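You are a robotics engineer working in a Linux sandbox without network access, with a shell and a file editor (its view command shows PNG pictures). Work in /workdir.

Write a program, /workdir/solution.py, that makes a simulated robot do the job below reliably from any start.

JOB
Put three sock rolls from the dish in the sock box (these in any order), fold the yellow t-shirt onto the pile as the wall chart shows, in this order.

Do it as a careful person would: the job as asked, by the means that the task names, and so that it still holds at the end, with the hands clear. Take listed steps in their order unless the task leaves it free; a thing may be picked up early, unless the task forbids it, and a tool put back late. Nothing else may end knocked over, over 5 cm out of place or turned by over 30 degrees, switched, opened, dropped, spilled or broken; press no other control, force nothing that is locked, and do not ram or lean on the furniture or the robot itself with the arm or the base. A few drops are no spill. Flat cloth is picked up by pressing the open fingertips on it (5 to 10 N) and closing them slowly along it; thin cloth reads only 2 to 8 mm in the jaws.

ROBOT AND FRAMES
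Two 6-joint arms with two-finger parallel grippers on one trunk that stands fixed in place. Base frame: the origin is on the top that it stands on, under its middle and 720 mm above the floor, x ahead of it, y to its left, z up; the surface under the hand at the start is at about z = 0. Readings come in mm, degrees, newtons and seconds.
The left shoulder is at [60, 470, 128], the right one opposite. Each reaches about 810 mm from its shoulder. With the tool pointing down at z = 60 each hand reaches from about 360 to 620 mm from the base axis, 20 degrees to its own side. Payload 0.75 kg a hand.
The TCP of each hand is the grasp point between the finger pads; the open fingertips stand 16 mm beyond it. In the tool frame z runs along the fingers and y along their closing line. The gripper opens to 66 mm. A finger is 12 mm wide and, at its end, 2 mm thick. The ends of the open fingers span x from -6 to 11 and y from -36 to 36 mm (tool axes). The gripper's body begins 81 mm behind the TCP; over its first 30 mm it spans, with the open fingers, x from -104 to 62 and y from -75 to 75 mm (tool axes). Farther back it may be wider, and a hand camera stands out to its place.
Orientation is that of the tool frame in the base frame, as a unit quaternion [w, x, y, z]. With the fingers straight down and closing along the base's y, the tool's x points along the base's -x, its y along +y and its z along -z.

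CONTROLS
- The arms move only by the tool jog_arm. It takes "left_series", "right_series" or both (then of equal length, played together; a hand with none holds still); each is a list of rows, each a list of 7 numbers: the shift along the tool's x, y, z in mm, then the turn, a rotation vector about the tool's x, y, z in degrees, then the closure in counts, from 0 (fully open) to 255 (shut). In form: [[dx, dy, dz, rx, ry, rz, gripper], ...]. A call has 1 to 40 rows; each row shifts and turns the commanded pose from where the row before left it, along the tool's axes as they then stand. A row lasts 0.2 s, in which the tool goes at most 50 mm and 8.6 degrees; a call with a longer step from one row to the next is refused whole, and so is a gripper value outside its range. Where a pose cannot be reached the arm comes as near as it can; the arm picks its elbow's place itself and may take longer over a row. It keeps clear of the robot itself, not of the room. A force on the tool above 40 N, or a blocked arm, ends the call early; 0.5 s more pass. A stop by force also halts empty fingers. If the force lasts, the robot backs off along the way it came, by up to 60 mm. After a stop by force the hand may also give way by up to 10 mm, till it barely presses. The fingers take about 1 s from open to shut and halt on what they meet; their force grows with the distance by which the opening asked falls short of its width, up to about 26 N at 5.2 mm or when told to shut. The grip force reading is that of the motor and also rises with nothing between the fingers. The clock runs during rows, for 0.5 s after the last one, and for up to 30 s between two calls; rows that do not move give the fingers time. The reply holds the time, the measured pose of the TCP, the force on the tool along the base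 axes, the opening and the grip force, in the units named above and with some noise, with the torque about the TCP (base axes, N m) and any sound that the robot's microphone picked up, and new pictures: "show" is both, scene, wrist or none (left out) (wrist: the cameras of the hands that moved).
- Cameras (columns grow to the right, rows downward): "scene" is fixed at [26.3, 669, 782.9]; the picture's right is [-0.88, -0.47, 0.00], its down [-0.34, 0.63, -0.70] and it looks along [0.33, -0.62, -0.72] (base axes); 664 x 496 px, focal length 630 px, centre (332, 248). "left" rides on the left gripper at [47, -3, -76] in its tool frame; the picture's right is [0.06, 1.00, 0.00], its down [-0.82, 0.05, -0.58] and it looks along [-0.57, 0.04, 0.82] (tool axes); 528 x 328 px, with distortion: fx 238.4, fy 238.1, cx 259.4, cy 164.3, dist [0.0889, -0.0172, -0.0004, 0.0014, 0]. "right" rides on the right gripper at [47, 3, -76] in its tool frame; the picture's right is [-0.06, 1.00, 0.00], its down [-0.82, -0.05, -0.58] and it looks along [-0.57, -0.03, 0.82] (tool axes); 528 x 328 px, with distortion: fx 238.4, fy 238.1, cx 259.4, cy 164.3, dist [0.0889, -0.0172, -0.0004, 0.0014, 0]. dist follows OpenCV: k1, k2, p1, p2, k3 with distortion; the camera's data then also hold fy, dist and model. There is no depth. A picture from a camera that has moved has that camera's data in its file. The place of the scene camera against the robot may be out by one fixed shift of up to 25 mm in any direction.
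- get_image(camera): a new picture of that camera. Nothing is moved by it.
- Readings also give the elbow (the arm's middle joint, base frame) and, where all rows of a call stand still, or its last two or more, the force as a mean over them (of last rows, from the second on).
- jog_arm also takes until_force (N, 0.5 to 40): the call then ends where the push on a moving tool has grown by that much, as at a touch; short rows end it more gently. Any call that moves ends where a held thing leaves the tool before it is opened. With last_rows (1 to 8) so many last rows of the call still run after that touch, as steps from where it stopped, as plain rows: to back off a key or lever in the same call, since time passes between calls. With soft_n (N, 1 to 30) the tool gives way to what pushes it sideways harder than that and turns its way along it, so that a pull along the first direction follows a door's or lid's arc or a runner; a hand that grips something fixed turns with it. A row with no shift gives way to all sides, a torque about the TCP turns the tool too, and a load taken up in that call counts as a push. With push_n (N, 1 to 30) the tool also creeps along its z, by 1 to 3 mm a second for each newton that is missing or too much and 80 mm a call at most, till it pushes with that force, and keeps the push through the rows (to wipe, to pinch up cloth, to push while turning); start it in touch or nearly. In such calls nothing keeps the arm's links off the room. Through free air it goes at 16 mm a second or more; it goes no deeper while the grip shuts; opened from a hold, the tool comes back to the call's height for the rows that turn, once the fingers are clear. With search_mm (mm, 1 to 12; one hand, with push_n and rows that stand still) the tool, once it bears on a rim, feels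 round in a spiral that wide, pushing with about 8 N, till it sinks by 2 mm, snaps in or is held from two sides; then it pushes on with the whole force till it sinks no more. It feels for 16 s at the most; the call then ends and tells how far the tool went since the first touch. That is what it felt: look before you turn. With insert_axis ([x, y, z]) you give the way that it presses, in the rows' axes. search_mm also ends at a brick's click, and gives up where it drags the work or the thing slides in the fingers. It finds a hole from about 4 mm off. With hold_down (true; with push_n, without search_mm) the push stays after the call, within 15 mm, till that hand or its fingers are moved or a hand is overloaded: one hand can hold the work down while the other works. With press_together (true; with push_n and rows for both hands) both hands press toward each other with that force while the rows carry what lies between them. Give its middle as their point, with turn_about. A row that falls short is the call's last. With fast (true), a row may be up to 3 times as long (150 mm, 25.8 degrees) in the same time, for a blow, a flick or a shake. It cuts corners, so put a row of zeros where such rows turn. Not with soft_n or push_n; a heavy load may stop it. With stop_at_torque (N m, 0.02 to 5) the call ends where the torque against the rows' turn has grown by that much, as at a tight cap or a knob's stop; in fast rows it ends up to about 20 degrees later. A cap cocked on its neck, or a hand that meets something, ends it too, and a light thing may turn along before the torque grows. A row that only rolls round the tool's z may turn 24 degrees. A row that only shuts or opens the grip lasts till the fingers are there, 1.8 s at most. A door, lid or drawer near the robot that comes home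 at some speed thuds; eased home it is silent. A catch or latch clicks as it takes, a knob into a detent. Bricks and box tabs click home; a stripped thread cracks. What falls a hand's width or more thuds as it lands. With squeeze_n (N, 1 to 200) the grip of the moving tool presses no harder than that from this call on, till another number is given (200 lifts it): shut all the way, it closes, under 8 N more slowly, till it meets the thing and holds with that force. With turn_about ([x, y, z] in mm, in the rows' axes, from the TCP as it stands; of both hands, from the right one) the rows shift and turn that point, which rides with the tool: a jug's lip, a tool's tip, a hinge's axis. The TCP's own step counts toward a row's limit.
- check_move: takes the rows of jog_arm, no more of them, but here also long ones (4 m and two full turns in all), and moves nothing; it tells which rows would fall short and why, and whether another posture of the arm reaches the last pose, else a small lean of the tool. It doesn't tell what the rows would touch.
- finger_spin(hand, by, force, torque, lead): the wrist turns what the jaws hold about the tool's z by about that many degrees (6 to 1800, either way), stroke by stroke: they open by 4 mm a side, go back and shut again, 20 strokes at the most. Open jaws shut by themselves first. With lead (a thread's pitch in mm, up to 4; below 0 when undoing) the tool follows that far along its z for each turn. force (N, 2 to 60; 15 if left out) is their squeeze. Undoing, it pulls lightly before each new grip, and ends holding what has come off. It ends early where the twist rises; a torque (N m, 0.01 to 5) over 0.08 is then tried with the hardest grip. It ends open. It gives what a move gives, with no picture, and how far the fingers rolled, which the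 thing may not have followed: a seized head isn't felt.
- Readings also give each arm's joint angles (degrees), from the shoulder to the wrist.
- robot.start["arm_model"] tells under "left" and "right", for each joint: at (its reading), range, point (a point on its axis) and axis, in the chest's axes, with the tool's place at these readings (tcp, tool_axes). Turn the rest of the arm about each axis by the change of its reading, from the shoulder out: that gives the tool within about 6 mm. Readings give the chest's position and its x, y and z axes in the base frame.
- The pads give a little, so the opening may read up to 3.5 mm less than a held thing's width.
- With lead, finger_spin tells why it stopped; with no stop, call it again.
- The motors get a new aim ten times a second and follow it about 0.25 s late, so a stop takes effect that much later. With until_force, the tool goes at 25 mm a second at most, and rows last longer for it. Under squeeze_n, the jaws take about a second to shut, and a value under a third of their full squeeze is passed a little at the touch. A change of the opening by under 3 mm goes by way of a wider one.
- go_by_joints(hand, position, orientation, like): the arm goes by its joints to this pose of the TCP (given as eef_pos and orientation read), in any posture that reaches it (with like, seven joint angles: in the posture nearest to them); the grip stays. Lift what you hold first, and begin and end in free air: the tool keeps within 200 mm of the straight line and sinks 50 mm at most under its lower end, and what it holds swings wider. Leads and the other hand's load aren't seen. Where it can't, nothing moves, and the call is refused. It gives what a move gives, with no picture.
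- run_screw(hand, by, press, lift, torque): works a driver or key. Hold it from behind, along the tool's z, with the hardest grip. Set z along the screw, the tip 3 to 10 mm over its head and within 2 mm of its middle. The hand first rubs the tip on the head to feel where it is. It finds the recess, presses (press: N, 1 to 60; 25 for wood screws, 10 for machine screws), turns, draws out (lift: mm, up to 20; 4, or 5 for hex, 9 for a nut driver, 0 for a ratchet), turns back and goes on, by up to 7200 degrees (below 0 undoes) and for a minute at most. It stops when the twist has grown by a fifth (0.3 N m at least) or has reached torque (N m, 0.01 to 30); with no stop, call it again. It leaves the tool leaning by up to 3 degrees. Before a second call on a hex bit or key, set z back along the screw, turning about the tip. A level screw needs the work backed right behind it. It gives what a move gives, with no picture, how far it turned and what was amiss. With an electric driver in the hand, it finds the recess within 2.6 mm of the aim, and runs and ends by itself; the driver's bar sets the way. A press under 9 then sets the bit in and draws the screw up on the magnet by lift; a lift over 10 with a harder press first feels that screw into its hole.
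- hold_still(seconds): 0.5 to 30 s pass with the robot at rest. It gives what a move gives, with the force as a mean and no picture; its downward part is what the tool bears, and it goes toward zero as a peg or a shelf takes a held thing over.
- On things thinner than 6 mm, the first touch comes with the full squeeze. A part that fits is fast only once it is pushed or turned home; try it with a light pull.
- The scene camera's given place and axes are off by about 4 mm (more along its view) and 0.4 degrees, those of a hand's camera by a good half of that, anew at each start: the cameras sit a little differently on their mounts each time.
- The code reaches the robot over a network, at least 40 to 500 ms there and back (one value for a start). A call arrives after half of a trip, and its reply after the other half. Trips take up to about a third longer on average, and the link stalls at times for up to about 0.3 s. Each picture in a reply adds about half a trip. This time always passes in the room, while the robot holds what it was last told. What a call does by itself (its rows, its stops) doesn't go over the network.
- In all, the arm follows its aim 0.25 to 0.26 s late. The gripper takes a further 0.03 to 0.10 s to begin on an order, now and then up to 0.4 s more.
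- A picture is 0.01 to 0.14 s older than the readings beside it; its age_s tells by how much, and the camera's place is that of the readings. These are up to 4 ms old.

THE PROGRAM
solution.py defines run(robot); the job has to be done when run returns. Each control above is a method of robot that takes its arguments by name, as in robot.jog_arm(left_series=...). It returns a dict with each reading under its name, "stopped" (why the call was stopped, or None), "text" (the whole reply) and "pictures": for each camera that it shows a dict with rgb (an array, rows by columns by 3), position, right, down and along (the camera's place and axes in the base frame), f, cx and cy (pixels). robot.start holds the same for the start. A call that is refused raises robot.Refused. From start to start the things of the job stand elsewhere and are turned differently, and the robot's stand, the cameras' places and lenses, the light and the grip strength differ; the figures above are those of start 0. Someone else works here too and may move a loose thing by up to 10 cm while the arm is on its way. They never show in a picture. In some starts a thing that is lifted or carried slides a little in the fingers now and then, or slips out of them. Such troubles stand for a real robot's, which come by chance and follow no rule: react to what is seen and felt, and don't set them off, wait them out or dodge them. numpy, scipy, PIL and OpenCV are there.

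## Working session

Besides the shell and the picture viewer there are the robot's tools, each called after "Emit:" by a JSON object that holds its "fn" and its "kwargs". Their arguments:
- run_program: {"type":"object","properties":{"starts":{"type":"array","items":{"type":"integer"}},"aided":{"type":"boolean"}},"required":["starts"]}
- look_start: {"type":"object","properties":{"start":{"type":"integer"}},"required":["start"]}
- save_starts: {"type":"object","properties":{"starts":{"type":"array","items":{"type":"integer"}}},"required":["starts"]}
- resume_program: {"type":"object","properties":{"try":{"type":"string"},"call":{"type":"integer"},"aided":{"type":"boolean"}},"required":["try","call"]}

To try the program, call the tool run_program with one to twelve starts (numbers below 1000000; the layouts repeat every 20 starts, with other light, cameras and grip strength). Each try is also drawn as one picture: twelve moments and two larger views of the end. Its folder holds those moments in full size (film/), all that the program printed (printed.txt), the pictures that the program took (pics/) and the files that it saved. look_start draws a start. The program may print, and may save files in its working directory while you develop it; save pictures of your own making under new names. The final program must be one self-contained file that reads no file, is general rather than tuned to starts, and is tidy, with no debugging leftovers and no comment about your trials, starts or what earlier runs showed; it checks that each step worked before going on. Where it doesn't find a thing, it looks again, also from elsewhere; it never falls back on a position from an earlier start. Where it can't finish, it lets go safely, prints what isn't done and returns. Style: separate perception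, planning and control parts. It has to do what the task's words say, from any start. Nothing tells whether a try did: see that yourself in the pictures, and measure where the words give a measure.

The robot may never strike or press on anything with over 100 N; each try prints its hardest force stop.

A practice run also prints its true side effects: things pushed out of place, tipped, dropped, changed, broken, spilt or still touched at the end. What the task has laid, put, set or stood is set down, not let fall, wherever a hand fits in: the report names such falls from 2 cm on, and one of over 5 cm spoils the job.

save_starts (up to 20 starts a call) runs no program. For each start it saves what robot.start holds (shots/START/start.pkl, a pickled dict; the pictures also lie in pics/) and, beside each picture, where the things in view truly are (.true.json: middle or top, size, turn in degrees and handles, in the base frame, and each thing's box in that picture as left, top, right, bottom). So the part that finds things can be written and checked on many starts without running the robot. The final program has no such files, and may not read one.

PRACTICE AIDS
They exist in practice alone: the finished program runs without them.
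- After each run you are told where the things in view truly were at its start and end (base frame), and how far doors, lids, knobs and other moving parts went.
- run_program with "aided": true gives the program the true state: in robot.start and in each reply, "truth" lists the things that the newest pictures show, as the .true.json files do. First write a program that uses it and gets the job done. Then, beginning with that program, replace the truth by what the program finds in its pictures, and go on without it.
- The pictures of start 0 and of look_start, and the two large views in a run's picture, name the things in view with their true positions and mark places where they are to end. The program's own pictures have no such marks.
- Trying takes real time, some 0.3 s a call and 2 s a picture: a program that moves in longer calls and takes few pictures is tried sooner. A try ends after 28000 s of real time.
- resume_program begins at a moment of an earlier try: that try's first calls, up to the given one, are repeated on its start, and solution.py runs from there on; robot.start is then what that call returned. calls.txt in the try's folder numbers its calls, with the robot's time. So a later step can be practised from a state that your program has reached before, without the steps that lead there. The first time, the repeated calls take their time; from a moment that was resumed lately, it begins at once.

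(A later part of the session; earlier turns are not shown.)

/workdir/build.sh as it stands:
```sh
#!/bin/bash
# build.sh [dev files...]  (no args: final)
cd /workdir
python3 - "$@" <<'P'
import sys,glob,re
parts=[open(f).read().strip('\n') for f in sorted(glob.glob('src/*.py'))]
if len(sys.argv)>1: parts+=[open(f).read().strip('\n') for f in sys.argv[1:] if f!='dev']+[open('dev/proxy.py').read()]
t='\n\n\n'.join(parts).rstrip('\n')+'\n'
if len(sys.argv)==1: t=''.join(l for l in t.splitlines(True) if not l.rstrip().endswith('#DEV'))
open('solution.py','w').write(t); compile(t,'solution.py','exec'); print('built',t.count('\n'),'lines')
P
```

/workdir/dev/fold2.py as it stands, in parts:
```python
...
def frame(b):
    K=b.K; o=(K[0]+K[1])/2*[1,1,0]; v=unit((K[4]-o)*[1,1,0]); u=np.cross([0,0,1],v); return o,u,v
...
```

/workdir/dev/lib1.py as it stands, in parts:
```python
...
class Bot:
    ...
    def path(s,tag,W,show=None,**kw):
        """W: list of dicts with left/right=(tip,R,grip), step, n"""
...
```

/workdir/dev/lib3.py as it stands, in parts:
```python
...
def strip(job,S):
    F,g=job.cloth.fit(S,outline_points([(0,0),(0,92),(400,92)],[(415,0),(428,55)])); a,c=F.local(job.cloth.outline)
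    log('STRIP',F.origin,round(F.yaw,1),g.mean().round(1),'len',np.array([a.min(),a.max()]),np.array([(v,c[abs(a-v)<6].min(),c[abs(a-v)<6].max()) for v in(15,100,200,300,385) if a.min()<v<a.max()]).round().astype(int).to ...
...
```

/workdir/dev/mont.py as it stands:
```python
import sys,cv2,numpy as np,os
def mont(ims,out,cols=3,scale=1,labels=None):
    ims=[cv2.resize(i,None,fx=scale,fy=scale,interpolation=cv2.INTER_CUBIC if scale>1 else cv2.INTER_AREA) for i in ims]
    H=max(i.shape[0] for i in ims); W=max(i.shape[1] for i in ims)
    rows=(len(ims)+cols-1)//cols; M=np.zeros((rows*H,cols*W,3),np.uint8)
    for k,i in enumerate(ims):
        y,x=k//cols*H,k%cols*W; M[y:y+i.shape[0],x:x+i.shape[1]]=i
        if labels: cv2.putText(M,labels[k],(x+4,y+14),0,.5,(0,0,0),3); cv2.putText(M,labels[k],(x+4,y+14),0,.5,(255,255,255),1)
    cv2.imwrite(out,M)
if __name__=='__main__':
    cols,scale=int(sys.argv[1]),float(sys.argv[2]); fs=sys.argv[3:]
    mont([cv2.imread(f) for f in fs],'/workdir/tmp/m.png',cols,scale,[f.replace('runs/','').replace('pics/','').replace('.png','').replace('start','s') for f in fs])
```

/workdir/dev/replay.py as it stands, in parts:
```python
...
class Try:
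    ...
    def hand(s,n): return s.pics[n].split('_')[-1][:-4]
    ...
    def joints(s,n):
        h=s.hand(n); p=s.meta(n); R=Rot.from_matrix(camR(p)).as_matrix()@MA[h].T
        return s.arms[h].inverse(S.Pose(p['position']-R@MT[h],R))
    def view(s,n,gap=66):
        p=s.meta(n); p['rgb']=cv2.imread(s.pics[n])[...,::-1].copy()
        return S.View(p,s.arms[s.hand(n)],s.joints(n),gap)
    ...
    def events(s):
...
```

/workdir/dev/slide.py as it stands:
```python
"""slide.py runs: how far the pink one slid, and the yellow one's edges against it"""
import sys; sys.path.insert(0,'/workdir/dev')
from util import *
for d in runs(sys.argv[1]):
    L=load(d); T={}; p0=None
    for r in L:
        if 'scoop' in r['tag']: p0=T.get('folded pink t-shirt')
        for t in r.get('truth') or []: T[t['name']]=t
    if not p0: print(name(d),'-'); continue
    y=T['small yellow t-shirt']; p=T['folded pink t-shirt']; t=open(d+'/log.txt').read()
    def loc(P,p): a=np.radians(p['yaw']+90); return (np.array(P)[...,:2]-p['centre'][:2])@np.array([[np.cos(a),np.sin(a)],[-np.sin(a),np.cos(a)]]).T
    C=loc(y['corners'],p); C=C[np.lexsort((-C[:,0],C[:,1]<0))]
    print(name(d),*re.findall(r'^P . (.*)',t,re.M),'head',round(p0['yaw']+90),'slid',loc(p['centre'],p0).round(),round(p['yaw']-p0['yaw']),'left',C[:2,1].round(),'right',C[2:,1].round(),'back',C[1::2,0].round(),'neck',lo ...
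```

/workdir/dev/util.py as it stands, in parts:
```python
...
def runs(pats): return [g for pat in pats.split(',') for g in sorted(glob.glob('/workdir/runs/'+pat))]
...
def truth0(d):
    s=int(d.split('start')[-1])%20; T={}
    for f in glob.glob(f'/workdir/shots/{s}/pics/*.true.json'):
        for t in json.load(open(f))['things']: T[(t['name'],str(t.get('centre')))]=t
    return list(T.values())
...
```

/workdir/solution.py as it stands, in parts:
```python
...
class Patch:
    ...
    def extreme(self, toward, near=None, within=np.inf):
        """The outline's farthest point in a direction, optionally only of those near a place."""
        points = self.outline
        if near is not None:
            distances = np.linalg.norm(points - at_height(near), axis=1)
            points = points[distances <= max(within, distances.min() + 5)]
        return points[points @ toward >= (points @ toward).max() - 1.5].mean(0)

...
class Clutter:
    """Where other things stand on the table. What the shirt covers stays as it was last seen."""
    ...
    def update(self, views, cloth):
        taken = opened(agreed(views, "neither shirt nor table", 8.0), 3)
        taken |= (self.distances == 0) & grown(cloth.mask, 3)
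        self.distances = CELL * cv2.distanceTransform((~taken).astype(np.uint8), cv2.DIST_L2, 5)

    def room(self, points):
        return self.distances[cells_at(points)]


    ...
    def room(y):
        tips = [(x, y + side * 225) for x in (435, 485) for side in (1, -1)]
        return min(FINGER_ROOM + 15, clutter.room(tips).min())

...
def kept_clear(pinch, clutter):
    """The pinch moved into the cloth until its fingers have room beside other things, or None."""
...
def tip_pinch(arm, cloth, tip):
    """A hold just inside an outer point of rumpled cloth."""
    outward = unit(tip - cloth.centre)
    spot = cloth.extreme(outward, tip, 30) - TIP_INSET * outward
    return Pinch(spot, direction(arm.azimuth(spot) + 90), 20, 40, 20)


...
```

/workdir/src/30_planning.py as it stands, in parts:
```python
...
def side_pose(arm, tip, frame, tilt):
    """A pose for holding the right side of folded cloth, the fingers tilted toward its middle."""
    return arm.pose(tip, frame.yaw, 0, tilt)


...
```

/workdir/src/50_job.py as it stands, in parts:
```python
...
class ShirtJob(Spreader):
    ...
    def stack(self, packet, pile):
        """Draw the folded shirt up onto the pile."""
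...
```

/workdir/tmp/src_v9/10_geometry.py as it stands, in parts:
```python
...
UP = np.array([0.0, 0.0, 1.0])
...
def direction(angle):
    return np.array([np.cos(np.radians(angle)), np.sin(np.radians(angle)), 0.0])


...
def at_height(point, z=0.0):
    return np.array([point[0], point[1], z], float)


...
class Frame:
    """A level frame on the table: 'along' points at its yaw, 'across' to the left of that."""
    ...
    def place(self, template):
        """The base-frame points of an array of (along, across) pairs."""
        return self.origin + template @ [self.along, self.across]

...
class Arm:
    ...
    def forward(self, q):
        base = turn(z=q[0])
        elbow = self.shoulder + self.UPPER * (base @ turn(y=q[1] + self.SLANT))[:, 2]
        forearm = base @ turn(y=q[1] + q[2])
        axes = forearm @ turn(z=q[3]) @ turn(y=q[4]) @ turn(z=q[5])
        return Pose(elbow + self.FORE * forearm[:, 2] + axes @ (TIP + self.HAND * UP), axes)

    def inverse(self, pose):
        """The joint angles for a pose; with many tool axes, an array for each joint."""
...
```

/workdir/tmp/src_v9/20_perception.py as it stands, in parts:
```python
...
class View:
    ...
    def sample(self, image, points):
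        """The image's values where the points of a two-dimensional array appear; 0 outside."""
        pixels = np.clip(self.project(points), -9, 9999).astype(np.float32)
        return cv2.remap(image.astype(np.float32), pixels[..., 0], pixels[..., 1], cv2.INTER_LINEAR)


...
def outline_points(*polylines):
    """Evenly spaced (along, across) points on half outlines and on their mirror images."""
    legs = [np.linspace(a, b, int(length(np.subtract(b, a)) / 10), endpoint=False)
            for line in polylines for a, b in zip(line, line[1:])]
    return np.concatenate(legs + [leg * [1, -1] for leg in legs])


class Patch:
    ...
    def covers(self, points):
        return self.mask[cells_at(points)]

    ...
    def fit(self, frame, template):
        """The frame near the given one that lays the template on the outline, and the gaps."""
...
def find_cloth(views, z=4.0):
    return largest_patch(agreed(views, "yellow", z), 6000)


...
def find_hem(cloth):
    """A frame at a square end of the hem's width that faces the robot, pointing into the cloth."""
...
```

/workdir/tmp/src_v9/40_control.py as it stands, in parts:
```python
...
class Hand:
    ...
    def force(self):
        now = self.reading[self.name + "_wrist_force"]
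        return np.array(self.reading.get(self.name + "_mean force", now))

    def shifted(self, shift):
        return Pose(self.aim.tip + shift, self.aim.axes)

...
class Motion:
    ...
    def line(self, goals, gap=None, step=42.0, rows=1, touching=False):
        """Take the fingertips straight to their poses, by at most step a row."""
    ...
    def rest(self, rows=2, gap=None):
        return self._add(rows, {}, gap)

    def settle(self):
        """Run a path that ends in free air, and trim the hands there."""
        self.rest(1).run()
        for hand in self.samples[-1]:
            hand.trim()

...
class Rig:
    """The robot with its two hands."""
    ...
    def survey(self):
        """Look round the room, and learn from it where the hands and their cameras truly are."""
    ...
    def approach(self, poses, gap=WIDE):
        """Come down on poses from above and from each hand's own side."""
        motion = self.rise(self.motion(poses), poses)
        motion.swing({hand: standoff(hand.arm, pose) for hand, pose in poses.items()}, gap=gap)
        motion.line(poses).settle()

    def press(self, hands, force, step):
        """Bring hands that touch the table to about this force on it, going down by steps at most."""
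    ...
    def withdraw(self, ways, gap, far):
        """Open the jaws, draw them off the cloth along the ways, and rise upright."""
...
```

```bash
cd /workdir; python3 dev/slide.py '036_*'; for d in runs/036_start{1762,1850,1894,2027,2117}; do grep -E "scoop|SCOOP|grip_side|stack" $d/log.txt | grep -v -E "img|inspect" | sed 's/| l [^|]*//' | cut -c1-150; echo; done
```

```text
036s1762 32 head -3 slid [0. 0.] 0 left [102.  82.] right [-64. -98.] back [-109.  -95.] neck [112.  10.] top 74.0 [6.6 1.1 4.8 0. ]
036s1850 32 head 19 slid [0. 0.] 0 left [ 98. 102.] right [-83. -81.] back [-105. -107.] neck [105.  10.] top 76.0 [ 2.9  2.4 -1.4  0. ]
036s1873 -
036s1894 32 head -31 slid [0. 0.] 0 left [111.  85.] right [-73. -99.] back [-121. -106.] neck [108.  17.] top 76.0 [-1.6  3.2  7.4  0. ]
036s2005 32 head -1 slid [0. 0.] 0 left [ 92. 102.] right [-89. -84.] back [-100. -111.] neck [112.  -1.] top 74.0 [ 4.8 -1.  -2.7  0. ]
036s2027 38 head -12 slid [0. 0.] 0 left [94. 81.] right [-94. -95.] back [-117. -102.] neck [106. -11.] top 80.0 [ 3.5 -5.6  3.1  0. ]
036s2048 32 head -23 slid [0. 0.] 0 left [ 95. 104.] right [-81. -83.] back [-104. -108.] neck [108.   8.] top 75.0 [ 4.3  2.3 -2.5  0. ]
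036s2070 -
036s2095 32 head 22 slid [0. 0.] 0 left [108.  94.] right [ -84. -100.] back [-104.  -92.] neck [114.   2.] top 75.0 [10.   1.2  3.   0. ]
036s2117 38 head -15 slid [0. 0.] 0 left [88. 93.] right [-103. -103.] back [-108. -107.] neck [107. -19.] top 77.0 [ 2.2 -3.9 -0.7  0. ]
036s2159 38 head 19 slid [0. 0.] 0 left [99. 93.] right [-96. -94.] back [-115. -108.] neck [103.  -2.] top 74.0 [-1.2  2.1  2.7  0. ]
036s2182 38 head -3 slid [0. 0.] 0 left [86. 86.] right [-92. -97.] back [-102.  -93.] neck [117.  -3.] top 74.0 [ 8.6 -3.2 -0.7  0. ]
140 fold_and_stack.fold_in_half r20 t302.8 real1443  | r [ 184 -162   32] e[3 0 2] F[0 2 3] w2.7
147 fold_and_stack.find_pile r10 t318.4 real1492  | r [ 419 -392  438] e[-2  2  2] F[ 1 -1  4] w65.5
149 fold_and_stack.find_pile r5 t321.0 real1495  | r [ 330 -395  342] e[-1  1  3] F[ 3 -1  6] w65.5
164 fold_and_stack.find_pile r12 t358.5 real1603  | r [ 421 -388  438] e[1 6 2] F[ 0  1 -5] w65.5
166 fold_and_stack.find_pile r5 t361.0 real1605  | r [ 332 -389  339] e[0 6 0] F[5 1 5] w65.5
169 scoop.settle r4 t368.6 real1612  | r [ 307 -135   39] e[0 1 1] F[1 2 2] w51.7
170 grip_side.scoop r7 t370.9 real1620  | r [ 309 -133    7] e[2 1 4] F[ 0 -1 14] w51.7
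171 grip_side.scoop r10 t373.8 real1643  | r [ 309 -116    8] e[2 2 3] F[2 1 8] w8.0
172 stack.grip_side r2 t375.0 real1654  | r [ 312 -117   18] e[ 3 -1 -2] F[ 5  4 -2] w7.3
SCOOP 7.3 [  3.5 -54.3]
173 fold_and_stack.stack r33 t382.6 real1708  | r [ 292 -492   65] e[ 0  2 -1] F[2 0 3] w7.0
174 stack.withdraw r8 t385.1 real1722  | r [ 292 -510  134] e[ 1  2 -2] F[-1 -1 -3] w28.2

112 fold_and_stack.fold_in_half r20 t202.9 real927  | r [ 188 -124   30] e[2 0 0] F[0 2 4] w3.8
119 fold_and_stack.find_pile r10 t216.6 real972  | r [ 418 -392  438] e[-2  2  2] F[0 0 2] w66.1
121 fold_and_stack.find_pile r4 t218.4 real975  | r [ 399 -407  340] e[-2  2  1] F[5 1 4] w66.1
136 fold_and_stack.find_pile r13 t253.3 real1110  | r [ 416 -390  440] e[-4  3  4] F[ 0  0 -5] w66.1
138 fold_and_stack.find_pile r4 t255.2 real1113  | r [ 396 -406  343] e[-5  3  4] F[5 1 6] w66.1
141 scoop.settle r4 t262.5 real1121  | r [ 296 -143   38] e[-1  1  1] F[1 2 3] w50.9
142 grip_side.scoop r7 t264.6 real1136  | r [ 297 -141    8] e[1 0 4] F[-1 -2 13] w50.9
143 grip_side.scoop r10 t267.3 real1171  | r [ 295 -125    9] e[3 2 5] F[ 1  0 10] w7.6
144 stack.grip_side r2 t268.5 real1186  | r [ 297 -125   18] e[ 2  0 -2] F[ 5  4 -2] w7.6
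SCOOP 7.6 [  2.6 -57.9]
145 fold_and_stack.stack r33 t275.8 real1271  | r [ 372 -502   68] e[-2  1  2] F[-6  1  0] w7.2
146 stack.withdraw r8 t278.1 real1294  | r [ 377 -519  137] e[-2  1  1] F[-1  0 -4] w27.7

110 fold_and_stack.fold_in_half r20 t239.7 real1066  | r [ 184 -153   31] e[ 0 -1  1] F[1 1 2] w3.1
117 fold_and_stack.find_pile r10 t256.0 real1117  | r [ 418 -394  437] e[-2  0  1] F[3 0 5] w64.4
119 fold_and_stack.find_pile r4 t258.6 real1120  | r [ 446 -394  342] e[-3  2  3] F[7 1 6] w64.4
133 fold_and_stack.find_pile r12 t297.4 real1241  | r [ 419 -393  437] e[-1  1  0] F[6 1 7] w64.4
135 fold_and_stack.find_pile r4 t300.1 real1244  | r [ 447 -396  342] e[-2 -1  3] F[7 0 5] w64.4
138 scoop.settle r4 t308.1 real1253  | r [ 393 -136   38] e[-1  2  0] F[2 1 3] w50.8
139 grip_side.scoop r7 t310.6 real1268  | r [ 394 -134    7] e[0 2 3] F[ 1  1 10] w50.8
140 grip_side.scoop r10 t313.6 real1308  | r [ 400 -119    8] e[2 3 4] F[ 3  1 11] w8.8
141 stack.grip_side r2 t314.9 real1327  | r [ 401 -120   19] e[ 2 -1 -1] F[ 5  5 -3] w8.4
SCOOP 8.4 [  1.7 -56. ]
142 fold_and_stack.stack r36 t323.2 real1439  | r [ 373 -484   66] e[0 1 0] F[ 2 -1  2] w7.3
143 stack.withdraw r8 t325.9 real1467  | r [ 363 -501  135] e[-1  0 -1] F[-1 -2 -4] w28.0

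116 fold_and_stack.fold_in_half r20 t236.6 real1043  | r [ 179 -156   25] e[-2 -2 -5] F[0 2 3] w3.2
123 fold_and_stack.find_pile r10 t252.4 real1091  | r [ 417 -393  435] e[-3  0 -2] F[1 1 3] w66.0
125 fold_and_stack.find_pile r4 t254.9 real1094  | r [ 422 -412  337] e[-3  1 -2] F[6 0 5] w66.0
139 fold_and_stack.find_pile r12 t291.9 real1224  | r [ 418 -390  439] e[-2  3  2] F[6 0 7] w66.0
141 fold_and_stack.find_pile r4 t294.3 real1227  | r [ 423 -410  340] e[-3  3  1] F[6 0 4] w66.0
144 scoop.settle r4 t301.8 real1234  | r [ 394 -143   38] e[0 2 1] F[1 1 2] w57.0
145 grip_side.scoop r7 t304.1 real1245  | r [ 396 -144    5] e[ 1 -1  1] F[1 1 3] w57.0
146 scoop.press r3 t305.6 real1260  | r [ 395 -144    3] e[ 1 -2  2] F[1 0 8] w57.0
147 grip_side.scoop r10 t308.5 real1297  | r [ 401 -124    3] e[3 0 2] F[ 3  0 11] w7.2
148 stack.grip_side r2 t309.8 real1312  | r [ 403 -127   15] e[ 2 -3 -5] F[ 4  4 -3] w6.8
SCOOP 6.8 [  3.5 -59.6]
149 fold_and_stack.stack r34 t317.6 real1410  | r [ 367 -511   66] e[1 0 0] F[0 0 3] w6.0
150 stack.withdraw r8 t320.1 real1435  | r [ 361 -536  135] e[ 0 -1 -1] F[ 1  0 -4] w28.2

112 fold_and_stack.fold_in_half r20 t188.0 real960  | r [ 181 -154   31] e[-1 -2  1] F[1 4 3] w3.6
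119 fold_and_stack.find_pile r10 t200.8 real1009  | r [ 420 -394  434] e[ 0 -1 -2] F[1 0 5] w66.0
121 fold_and_stack.find_pile r4 t202.4 real1012  | r [ 449 -421  338] e[-2 -1 -1] F[5 0 5] w66.0
135 fold_and_stack.find_pile r12 t233.8 real1151  | r [ 418 -390  437] e[-2  4  1] F[4 1 5] w66.0
137 fold_and_stack.find_pile r4 t235.3 real1154  | r [ 449 -414  339] e[-2  6  0] F[6 0 5] w66.0
140 scoop.settle r4 t241.7 real1162  | r [ 391 -139   38] e[-1  1  1] F[1 1 3] w56.8
141 grip_side.scoop r7 t243.7 real1177  | r [ 392 -138    6] e[0 0 3] F[ 0  0 10] w56.8
142 grip_side.scoop r10 t246.3 real1216  | r [ 398 -119    6] e[2 2 2] F[ 3  1 10] w10.5
143 stack.grip_side r2 t247.2 real1231  | r [ 399 -121   20] e[ 2 -3  0] F[ 4  4 -4] w10.4
SCOOP 10.4 [  1.2 -58.2]
144 fold_and_stack.stack r34 t254.7 real1328  | r [ 386 -515   67] e[0 0 1] F[1 0 2] w9.4
145 stack.withdraw r8 t256.9 real1351  | r [ 381 -539  137] e[ 0 -1  1] F[ 0  0 -3] w27.9
```

```bash
cd /workdir; grep -h -E "scoop.*(force|Force|blocked)" runs/03*/log.txt | sed 's/| l [^|]*//' | cut -c1-220; grep -l -E "scoop.*(force|Force|blocked)" runs/03*/log.txt; cat dev/x13.py
```

```text
140 grip_side.scoop r9 t309.7 real1361 stopped in row 3 (right hand): the force on the tool passed its limit  | r [ 394 -138    7] e[-3 -9  3] F[-1  1  4] w22.8
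runs/033_start1894/log.txt
def run(robot):
    P.update(depth=36,far=22)
    job=restore(robot,'031_start1651'); job.look(); F=find_oblong(job.cloth,10)[0].frame
    packet,pile=job.inspect(F,0),job.find_pile(); job.stack(packet,pile)
    packet=job.smooth(pile.frame,PILE_TOP)
    log("RESULT", np.array([*pile.frame.local(packet.frame.origin), wrap(packet.frame.yaw - pile.frame.yaw), packet.bare])); snap('end')
```

```bash
cd /workdir; cat > dev/x14.py <<'E'
def scoop_v(self, hand, edge, frame, depth, v):
    last_tilt, outside, gap = 35, 8, depth + 19
    tilt = np.degrees(np.arcsin(11 / gap))
    half_out, half_up = direction(tilt)[:2] * gap / 2
    def pose(away, z):
        tip = at_height(edge, half_up + z) + frame.across * (half_out - outside - away)
        return {hand: side_pose(hand.arm, tip, frame, tilt)}
    self.approach(pose(4, 60), gap=gap)
    self.motion([hand]).line(pose(2, 32), step=14).settle()
    self.motion([hand]).line(pose(0, 6), step=9).line(pose(0, -2), step=5).rest().run()
    self.press([hand], 9.0, 2.5)
    def outer(): 
        p=hand.arm.forward(hand.arm.inverse(hand.read_pose)+hand.arm.offsets); y=p.axes[:,1]*np.sign(-p.axes[:,1]@frame.across); q=p.tip+y*hand.width/2
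        return np.array([(q-edge)@frame.across,q[2]])
    log('V',v,outer(),hand.force)
    eased = hand.shifted(UP * (max(0, hand.force[2] - 9) / 4+(3 if 'ease' in v else 0)))
    if 'float' in v: hand.sense=np.zeros(6)
    tip = eased.tip + frame.across * (depth + outside - half_out) - UP * (half_up - 2 - last_tilt / 10)
    motion = self.motion([hand]).line({hand: eased}, touching=True)
    motion.line({hand: side_pose(hand.arm, tip, frame, last_tilt)}, gap=0.0, rows=7, touching='free' not in v)
    if 'split' in v:
        S=motion.samples
        for k in range(len(S)-1):
            motion.samples=S[k:k+2]; motion.run(squeeze_n=200); log('  o',outer(),hand.force)
    else: motion.rest().run(squeeze_n=200); log('  o',outer(),hand.force)
def run(robot):
    rig=Rig(robot); rig.survey(); h=rig.right; F=Frame((0,0),-10)
    for v in ('plain','split','float split','ease split','free split','float','ease','free'):
        try: scoop_v(rig,h,np.array([520,-255.,0]),F,36,v)
        except StepFailed as t: log('  STOP',t)
        rig.withdraw({h:-F.across},24,24)
E
python3 - <<'E'
import sys; sys.path.insert(0,'/workdir/dev')
from util import *
for s in (0,4,5,14,7,9):
    print(s,[(t['name'][:12],t['centre'][:2],t.get('corners') and np.array(t['corners'])[:,:2].tolist(),t.get('yaw')) for t in truth0(f'start{s}') if 'shirt' in t['name'] and 'blue' not in t['name']])
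E
```

```text
0 [('small yellow', [288.0, -51.0], [[217.0, 49.0], [187.0, 0.0], [336.0, -168.0], [387.0, -95.0]], None), ('folded pink ', [382.0, -460.0], None, -102.0)]
4 [('small yellow', [288.0, -51.0], [[217.0, 49.0], [187.0, 0.0], [336.0, -168.0], [387.0, -95.0]], None), ('folded pink ', [357.0, -435.0], None, -104.0)]
5 [('small yellow', [282.0, -69.0], [[234.0, 48.0], [183.0, -25.0], [353.0, -169.0], [383.0, -120.0]], None), ('folded pink ', [374.0, -440.0], None, -91.0)]
14 [('small yellow', [282.0, -69.0], [[234.0, 48.0], [183.0, -25.0], [353.0, -169.0], [383.0, -120.0]], None), ('folded pink ', [402.0, -434.0], None, -121.0)]
7 [('small yellow', [282.0, -69.0], [[234.0, 48.0], [183.0, -25.0], [353.0, -169.0], [383.0, -120.0]], None), ('folded pink ', [382.0, -448.0], None, -102.0)]
9 [('small yellow', [288.0, -51.0], [[217.0, 49.0], [187.0, 0.0], [336.0, -168.0], [387.0, -95.0]], None), ('folded pink ', [383.0, -457.0], None, -106.0)]
```

```bash
cd /workdir; sed -i 's/\[520,-255.,0\]/[425,-172.,0]/' dev/x14.py; ./build.sh dev/res.py dev/x14.py; timeout 300 python3 dev/fake.py 2>&1 | tail -5
```

```text
built 1877 lines
0 heap sim 146.40000000000003 cpu 1.0207207202911377
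1 heap sim 146.40000000000003 cpu 1.0288143157958984
2 heap sim 146.40000000000003 cpu 0.9942421913146973
3 heap sim 146.40000000000003 cpu 1.021597146987915
```

Emit:
{"fn": "run_program", "kwargs": {"starts": [2200,2284,2305,2347]}}

```text
start 2200: the program ran to its end; ended at 156 s after 100 calls; force stops 1, the hardest at 40 N; side effects: none; picture: runs/038_start2200/film.png
truly, at the start (base frame, mm): sock roll middle [462.0, 398.0, 22.0], turned -106.0 degrees; sock box top [284.0, 294.0, 4.0], turned -88.0 degrees; sock roll middle [439.0, 255.0, 22.0], turned -92.0 degrees; sock roll middle [451.0, 327.0, 22.0], turned -99.0 degrees; small yellow t-shirt middle [288.0, -51.0, 32.0], its own corners (two of the hem, then the upper outer ends) [[209.0, -55.0, 1.0], [281.0, -47.0, 1.0], [337.0, -149.0, 1.0], [233.0, 26.0, 1.0]], the middle of its top edge [372.0, -73.0, 5.0], 21% lying open; folded pink t-shirt middle [382.0, -460.0, 31.0], turned -102.0 degrees; folded blue t-shirt middle [389.0, -473.0, 10.0], turned -105.0 degrees; sock box middle [284.0, 294.0, 28.0], turned -88.0 degrees; dish middle [451.0, 327.0, 8.0], turned -99.0 degrees
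truly, at the end (base frame, mm): sock roll middle [462.0, 398.0, 22.0], turned -106.0 degrees; sock box top [284.0, 294.0, 4.0], turned -88.0 degrees; sock roll middle [439.0, 255.0, 22.0], turned -92.0 degrees; sock roll middle [451.0, 327.0, 22.0], turned -99.0 degrees; small yellow t-shirt middle [288.0, -51.0, 32.0], its own corners (two of the hem, then the upper outer ends) [[209.0, -55.0, 1.0], [281.0, -47.0, 1.0], [337.0, -149.0, 1.0], [233.0, 26.0, 1.0]], the middle of its top edge [372.0, -73.0, 5.0], 21% lying open; folded pink t-shirt middle [382.0, -460.0, 31.0], turned -102.0 degrees; folded blue t-shirt middle [389.0, -473.0, 10.0], turned -105.0 degrees

start 2284: the program ran to its end; ended at 150 s after 98 calls; force stops 0; side effects: none; picture: runs/038_start2284/film.png
truly, at the start (base frame, mm): sock roll middle [455.0, 398.0, 22.0], turned -90.0 degrees; sock box top [272.0, 305.0, 4.0], turned -75.0 degrees; sock roll middle [464.0, 327.0, 22.0], turned -83.0 degrees; sock roll middle [473.0, 256.0, 22.0], turned -76.0 degrees; small yellow t-shirt middle [288.0, -51.0, 32.0], its own corners (two of the hem, then the upper outer ends) [[209.0, -55.0, 1.0], [281.0, -47.0, 1.0], [337.0, -149.0, 1.0], [233.0, 26.0, 1.0]], the middle of its top edge [372.0, -73.0, 5.0], 21% lying open; folded pink t-shirt middle [357.0, -435.0, 31.0], turned -104.0 degrees; folded blue t-shirt middle [365.0, -447.0, 10.0], turned -107.0 degrees; sock box middle [272.0, 305.0, 28.0], turned -75.0 degrees; dish middle [464.0, 327.0, 8.0], turned -83.0 degrees
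truly, at the end (base frame, mm): sock roll middle [455.0, 398.0, 22.0], turned -90.0 degrees; sock box top [272.0, 305.0, 4.0], turned -75.0 degrees; sock roll middle [464.0, 327.0, 22.0], turned -83.0 degrees; sock roll middle [473.0, 256.0, 22.0], turned -76.0 degrees; small yellow t-shirt middle [288.0, -51.0, 32.0], its own corners (two of the hem, then the upper outer ends) [[209.0, -55.0, 1.0], [281.0, -47.0, 1.0], [337.0, -149.0, 1.0], [233.0, 26.0, 1.0]], the middle of its top edge [372.0, -73.0, 5.0], 21% lying open; folded pink t-shirt middle [357.0, -435.0, 31.0], turned -104.0 degrees; folded blue t-shirt middle [365.0, -447.0, 10.0], turned -107.0 degrees

start 2305: the program ran to its end; ended at 162 s after 112 calls; force stops 0; side effects: none; picture: runs/038_start2305/film.png
truly, at the start (base frame, mm): sock roll middle [448.0, 243.0, 22.0], turned -82.0 degrees; sock box top [274.0, 333.0, 4.0], turned -86.0 degrees; sock roll middle [447.0, 315.0, 22.0], turned -89.0 degrees; sock roll middle [446.0, 387.0, 22.0], turned -96.0 degrees; small yellow t-shirt middle [282.0, -69.0, 32.0], its own corners (two of the hem, then the upper outer ends) [[361.0, -65.0, 1.0], [289.0, -73.0, 1.0], [233.0, 29.0, 1.0], [337.0, -146.0, 1.0]], the middle of its top edge [198.0, -47.0, 5.0], 20% lying open; folded pink t-shirt middle [374.0, -440.0, 31.0], turned -91.0 degrees; folded blue t-shirt middle [384.0, -450.0, 10.0], turned -94.0 degrees; sock box middle [274.0, 333.0, 28.0], turned -86.0 degrees; dish middle [447.0, 315.0, 8.0], turned -89.0 degrees
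truly, at the end (base frame, mm): sock roll middle [448.0, 243.0, 22.0], turned -82.0 degrees; sock box top [274.0, 333.0, 4.0], turned -86.0 degrees; sock roll middle [447.0, 315.0, 22.0], turned -89.0 degrees; sock roll middle [446.0, 387.0, 22.0], turned -96.0 degrees; small yellow t-shirt middle [282.0, -69.0, 32.0], its own corners (two of the hem, then the upper outer ends) [[361.0, -65.0, 1.0], [289.0, -73.0, 1.0], [233.0, 29.0, 1.0], [337.0, -146.0, 1.0]], the middle of its top edge [198.0, -47.0, 5.0], 20% lying open; folded pink t-shirt middle [374.0, -440.0, 31.0], turned -91.0 degrees; folded blue t-shirt middle [384.0, -450.0, 10.0], turned -94.0 degrees

start 2347: the program ran to its end; ended at 170 s after 105 calls; force stops 0; side effects: none; picture: runs/038_start2347/film.png
truly, at the start (base frame, mm): sock roll middle [454.0, 394.0, 22.0], turned -107.0 degrees; sock box top [270.0, 338.0, 4.0], turned -93.0 degrees; sock roll middle [430.0, 252.0, 22.0], turned -93.0 degrees; sock roll middle [442.0, 323.0, 22.0], turned -100.0 degrees; small yellow t-shirt middle [282.0, -69.0, 32.0], its own corners (two of the hem, then the upper outer ends) [[361.0, -65.0, 1.0], [289.0, -73.0, 1.0], [233.0, 29.0, 1.0], [337.0, -146.0, 1.0]], the middle of its top edge [198.0, -47.0, 5.0], 20% lying open; folded pink t-shirt middle [382.0, -448.0, 31.0], turned -102.0 degrees; folded blue t-shirt middle [390.0, -461.0, 10.0], turned -105.0 degrees; sock box middle [270.0, 338.0, 28.0], turned -93.0 degrees; dish middle [442.0, 323.0, 8.0], turned -100.0 degrees
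truly, at the end (base frame, mm): sock roll middle [454.0, 394.0, 22.0], turned -107.0 degrees; sock box top [270.0, 338.0, 4.0], turned -93.0 degrees; sock roll middle [430.0, 252.0, 22.0], turned -93.0 degrees; sock roll middle [442.0, 323.0, 22.0], turned -100.0 degrees; small yellow t-shirt middle [282.0, -69.0, 32.0], its own corners (two of the hem, then the upper outer ends) [[361.0, -65.0, 1.0], [289.0, -73.0, 1.0], [233.0, 29.0, 1.0], [337.0, -146.0, 1.0]], the middle of its top edge [198.0, -47.0, 5.0], 20% lying open; folded pink t-shirt middle [382.0, -448.0, 31.0], turned -102.0 degrees; folded blue t-shirt middle [390.0, -461.0, 10.0], turned -105.0 degrees
```

```bash
cd /workdir; cp tmp/final_v9.py solution.py; for s in 2200 2284 2305 2347; do echo == $s; grep -E "^V|^  o|STOP" runs/038_start$s/log.txt | python3 -c "
import sys,re
for l in sys.stdin:
    n=[float(x) for x in re.findall(r'-?\d+\.\d*',l)]
    if 'STOP' in l: print(l.strip()[:40],end=''); continue
    if l[0]=='V': print('\n'+l[2:l.index('[')].ljust(12),end='')
    print(f'({n[0]:.0f},{n[1]:.1f}|{n[3]:.0f},{n[4]:.0f})',end=' ')
print()"; done
```

```text
== 2200

plain       (-9,0.8|0,12) (36,0.7|-4,11) 
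split       (-8,0.6|-1,10) (-8,0.6|-2,13) (-8,0.5|-9,20) (-2,0.6|-11,21) (6,1.0|-12,20) (13,0.9|-10,19) (20,1.2|-10,16) (31,1.3|-3,12) (37,2.0|1,4) 
float split (-9,0.6|-0,10) (-9,0.8|4,7) (-6,0.6|-2,11) (2,1.0|-2,8) (9,1.2|-0,9) (15,1.0|0,8) (22,1.3|1,5) (28,1.6|3,-0) (33,2.6|3,0) 
ease split  (-8,0.8|-1,14) (-8,0.9|-1,11) (-4,0.7|-1,14) (2,0.9|-4,14) (9,1.0|-5,15) (17,1.1|-3,13) (23,1.1|-4,13) (31,1.6|1,2) (36,3.7|1,2) 
free split  (-8,0.7|-0,11) (-8,0.7|-1,13) (-2,1.2|5,0) (4,0.9|4,-2) (11,1.5|4,-1) (17,1.5|5,-1) (23,1.5|5,-0) (29,3.1|3,-1) (35,4.9|4,-1) 
float       (-8,0.5|0,12) (35,3.1|3,-1) 
ease        (-8,0.5|-2,12) STOP stopped in row 5 (right hand): the 
free        (-9,0.6|-0,11) (34,2.7|4,-2) 
== 2284

plain       (-7,0.2|1,10) (37,1.2|2,2) 
split       (-8,0.1|-0,8) (-8,0.0|-0,10) (-5,0.3|-5,17) (-0,0.3|-9,18) (6,0.4|-10,18) (12,0.4|-10,18) (19,0.7|-8,15) (30,0.9|1,4) (36,2.6|-0,2) 
float split (-7,0.1|0,12) (-7,0.2|1,5) (-3,0.3|-1,9) (4,0.3|-1,8) (10,0.3|-2,9) (19,0.7|-2,7) (26,0.8|2,5) (32,0.8|1,4) (38,3.3|2,1) 
ease split  (-8,0.4|0,10) (-8,0.4|1,11) (-8,0.1|-6,16) (1,0.1|-6,15) (8,0.5|-4,14) (15,0.2|-4,14) (23,0.6|-3,9) (30,1.2|1,2) (36,3.2|2,2) 
free split  (-7,0.1|0,8) (-7,0.1|-0,11) (-2,0.6|3,1) (5,0.6|5,-1) (12,0.8|5,-1) (18,0.6|3,1) (25,1.1|4,-1) (31,1.0|3,-3) (36,3.0|5,-2) 
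float       (-8,-0.1|-1,12) (36,2.3|2,-0) 
ease        (-9,0.3|-2,10) (36,0.4|1,4) 
free        (-8,0.1|0,8) (34,4.3|4,-2) 
== 2305

plain       (-8,3.7|-3,12) (39,4.4|1,1) 
split       (-8,3.7|-2,14) (-8,3.7|-2,11) (-6,3.6|-6,17) (0,3.8|-8,18) (8,4.1|-9,19) (17,4.3|-3,8) (22,4.3|-5,14) (29,4.5|-5,12) (36,5.3|1,2) 
float split (-6,3.6|-2,12) (-6,3.6|1,1) (-1,3.9|-1,9) (4,3.8|-1,9) (11,3.9|-2,8) (19,4.1|-1,7) (24,4.2|1,4) (30,4.5|-0,5) (37,6.9|2,1) 
ease split  (-8,3.7|-2,15) (-8,3.7|-2,9) (-4,3.7|-3,15) (1,3.8|-6,14) (10,4.0|-4,13) (18,4.0|-4,12) (23,4.0|-4,10) (31,5.8|2,1) (38,7.4|1,2) 
free split  (-9,3.8|-2,12) (-9,3.8|-1,10) (-4,3.6|5,-1) (2,3.9|2,2) (9,3.9|2,1) (16,4.3|4,-2) (22,4.4|2,0) (27,5.8|4,-2) (33,6.8|4,-2) 
float       (-8,3.8|-3,11) (37,5.4|2,0) 
ease        (-7,3.7|-3,14) (38,4.2|1,2) 
free        (-8,3.6|-3,12) (35,6.0|4,-3) 
== 2347

plain       (-8,-2.5|1,6) (37,-1.9|1,2) 
split       (-8,-2.8|-2,9) (-8,-2.8|-2,11) (-6,-3.0|-7,18) (3,-2.5|-6,17) (8,-2.1|-6,16) (16,-2.0|-4,11) (22,-2.0|-6,12) (32,-1.8|0,5) (37,-0.5|1,3) 
float split (-9,-2.6|-2,10) (-9,-2.5|2,5) (-4,-2.3|-1,8) (3,-2.4|-2,8) (11,-2.3|2,1) (16,-2.3|0,6) (22,-1.9|-1,6) (31,0.6|2,1) (35,1.4|-0,-1) 
ease split  (-8,-2.6|-0,14) (-8,-2.6|0,10) (-3,-2.4|-2,13) (2,-2.4|-4,13) (11,-2.4|-2,13) (17,-1.9|-3,13) (23,-2.2|-3,9) (31,-1.5|1,0) (37,0.4|1,1) 
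free split  (-8,-2.6|-2,9) (-8,-2.6|-2,11) (-2,-2.1|4,-0) (4,-2.2|1,4) (11,-2.1|2,4) (17,-1.8|4,-1) (23,-1.8|3,0) (30,-0.4|3,-2) (35,1.7|4,-2) 
float       (-8,-2.6|-1,8) (37,-0.5|3,-0) 
ease        (-8,-2.5|-1,12) (36,-0.8|1,2) 
free        (-8,-2.4|-0,9) (35,-0.4|3,-2) 
```

```bash
cd /workdir; cat > dev/looks_of.py <<'E'
import sys; sys.path.insert(0,'/workdir/dev')
from replay import *
from mont import mont
t=Try(runs(sys.argv[1])[0]); lo,hi=int(sys.argv[2]),int(sys.argv[3]); ims=[];lab=[]
X,Y=np.meshgrid(np.arange(660,60,-3.),np.arange(260,-340,-3.),indexing='ij'); P=np.stack([X,Y,X*0+4],-1)
for e,n in t.events():
    if not lo<=n<=hi: continue
    if e=='neck': print(n,'neck')
    if e!='look': continue
    V=[t.view(n),t.view(n+1)]; c=S.find_cloth(V); hem=S.find_hem(c); txt=f'{n} a{c.area/1000:.0f}'
    im=V[1].sample(V[1].rgb[...,::-1],P).astype(np.uint8).copy()
    o=c.outline; im[np.clip((660-o[:,0])/3,0,199).astype(int),np.clip((260-o[:,1])/3,0,199).astype(int)]=(255,0,0)
    if hem:
        f,g=c.fit(hem,S.outline_points(S.HEM_END,S.COLLAR_END)); lack=1-c.covers(f.place(S.outline_points(S.INSIDE_FLANK))).mean(); txt+=f' H g{g.mean():.1f} l{lack:.2f}'
    ims.append(im); lab.append(txt)
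mont(ims,'/workdir/tmp/m.png',9,1.0,lab)
E
python3 dev/looks_of.py 037_start2389 296 930 | tr '\n' ' '
```

```text
402 neck 515 neck 652 neck 783 neck 901 neck 
```

View /workdir/tmp/m.png

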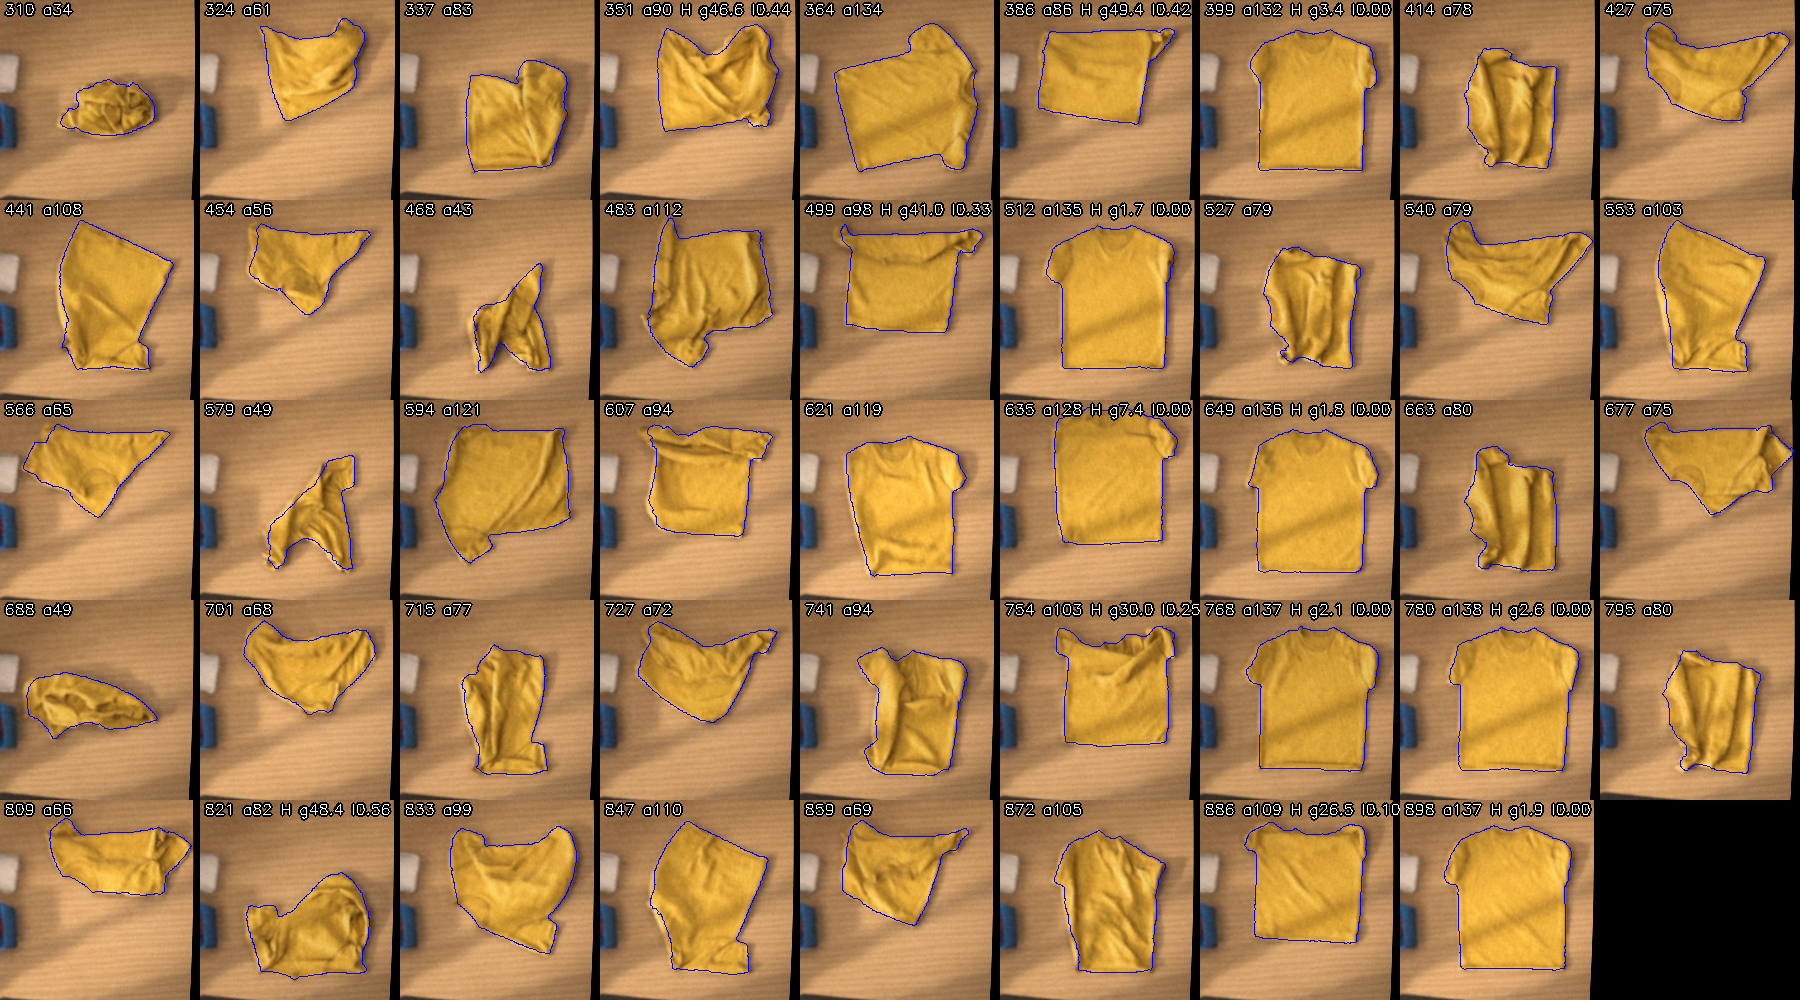

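```bash
cd /workdir; cmp solution.py tmp/final_v9.py && echo same; python3 - <<'E'
import sys; sys.path.insert(0,'dev')
from replay import *
from mont import mont
t=Try('/workdir/runs/037_start2389')
ims=[];lab=[]
for n0 in (414,527,663,795):
    i=t.ns.index(n0); ns=t.ns[i:i+4]
    V=[t.view(n0),t.view(n0+1)]; c=S.find_cloth(V); cl=S.Clutter(); cl.update(V,c)
    print(n0,[(n,t.hand(n)[0],t.shot[n][1],t.arms[t.hand(n)].forward(t.joints(n)+t.arms[t.hand(n)].offsets).tip.round()) for n in t.ns[i+1:i+5]])
    ends={s:np.array([335,-10,14.])+S.direction(185)*s*185 for s in(1,-1)}
    for h,s in(('left',1),('right',-1)):
        tip=c.extreme(S.direction(365)*s,ends[-s],70); p=S.tip_pinch(t.arms[h],c,tip); k=S.kept_clear(p,cl)
        print('   ',h,'end',ends[-s],'tip',tip,'pinch',p.edge,k and k.edge,cl.room([p.edge]))
    ims+=[cv2.imread(t.pics[n]) for n in ns]; lab+=[str(n) for n in ns]
mont(ims,'tmp/m.png',4,.8,lab)
E
```

```text
same
414 [(415, 'r', 797.8, array([ 208., -230.,  623.])), (417, 'l', 804.8, array([489.,  -0., 126.])), (418, 'r', 804.9, array([ 180., -116.,  130.])), (427, 'l', 829.1, array([202., 233., 619.]))]
    left end [519.3   6.1  14. ] tip [514.7  -5.    0. ] pinch [493.   -0.9   0. ] [493.   -0.9   0. ] [202.8]
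    right end [150.7 -26.1  14. ] tip [162. -94.   0.] pinch [ 179.9 -116.7    0. ] [ 179.9 -116.7    0. ] [266.1]
527 [(528, 'r', 1064.5, array([ 208., -226.,  624.])), (530, 'l', 1071.4, array([491.,  -3., 131.])), (531, 'r', 1071.5, array([ 182., -115.,  127.])), (540, 'l', 1096.0, array([199., 236., 617.]))]
    left end [519.3   6.1  14. ] tip [518.2 -22.4   0. ] pinch [493.   -1.7   0. ] [493.   -1.7   0. ] [204.4]
    right end [150.7 -26.1  14. ] tip [174. -91.   0.] pinch [ 183.9 -111.4    0. ] [ 183.9 -111.4    0. ] [267.6]
663 [(664, 'r', 1392.5, array([ 206., -225.,  622.])), (666, 'l', 1399.3, array([494.,  -7., 129.])), (667, 'r', 1399.5, array([ 169., -109.,  128.])), (677, 'l', 1425.3, array([196., 238., 614.]))]
    left end [519.3   6.1  14. ] tip [520.3 -19.7   0. ] pinch [495.7  -3.2   0. ] [495.7  -3.2   0. ] [208.4]
    right end [150.7 -26.1  14. ] tip [154. -96.   0.] pinch [ 167.9 -120.9    0. ] [ 167.9 -120.9    0. ] [270.9]
795 [(796, 'r', 1716.3, array([ 211., -227.,  624.])), (798, 'l', 1723.3, array([488.,  -2., 127.])), (799, 'r', 1723.4, array([ 168., -117.,  126.])), (809, 'l', 1748.8, array([211., 230., 626.]))]
    left end [519.3   6.1  14. ] tip [508.   8.   0.] pinch [487.5   0.5   0. ] [487.5   0.5   0. ] [202.4]
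    right end [150.7 -26.1  14. ] tip [150. -92.   0.] pinch [ 167.9 -117.4    0. ] [ 167.9 -117.4    0. ] [272.5]
```

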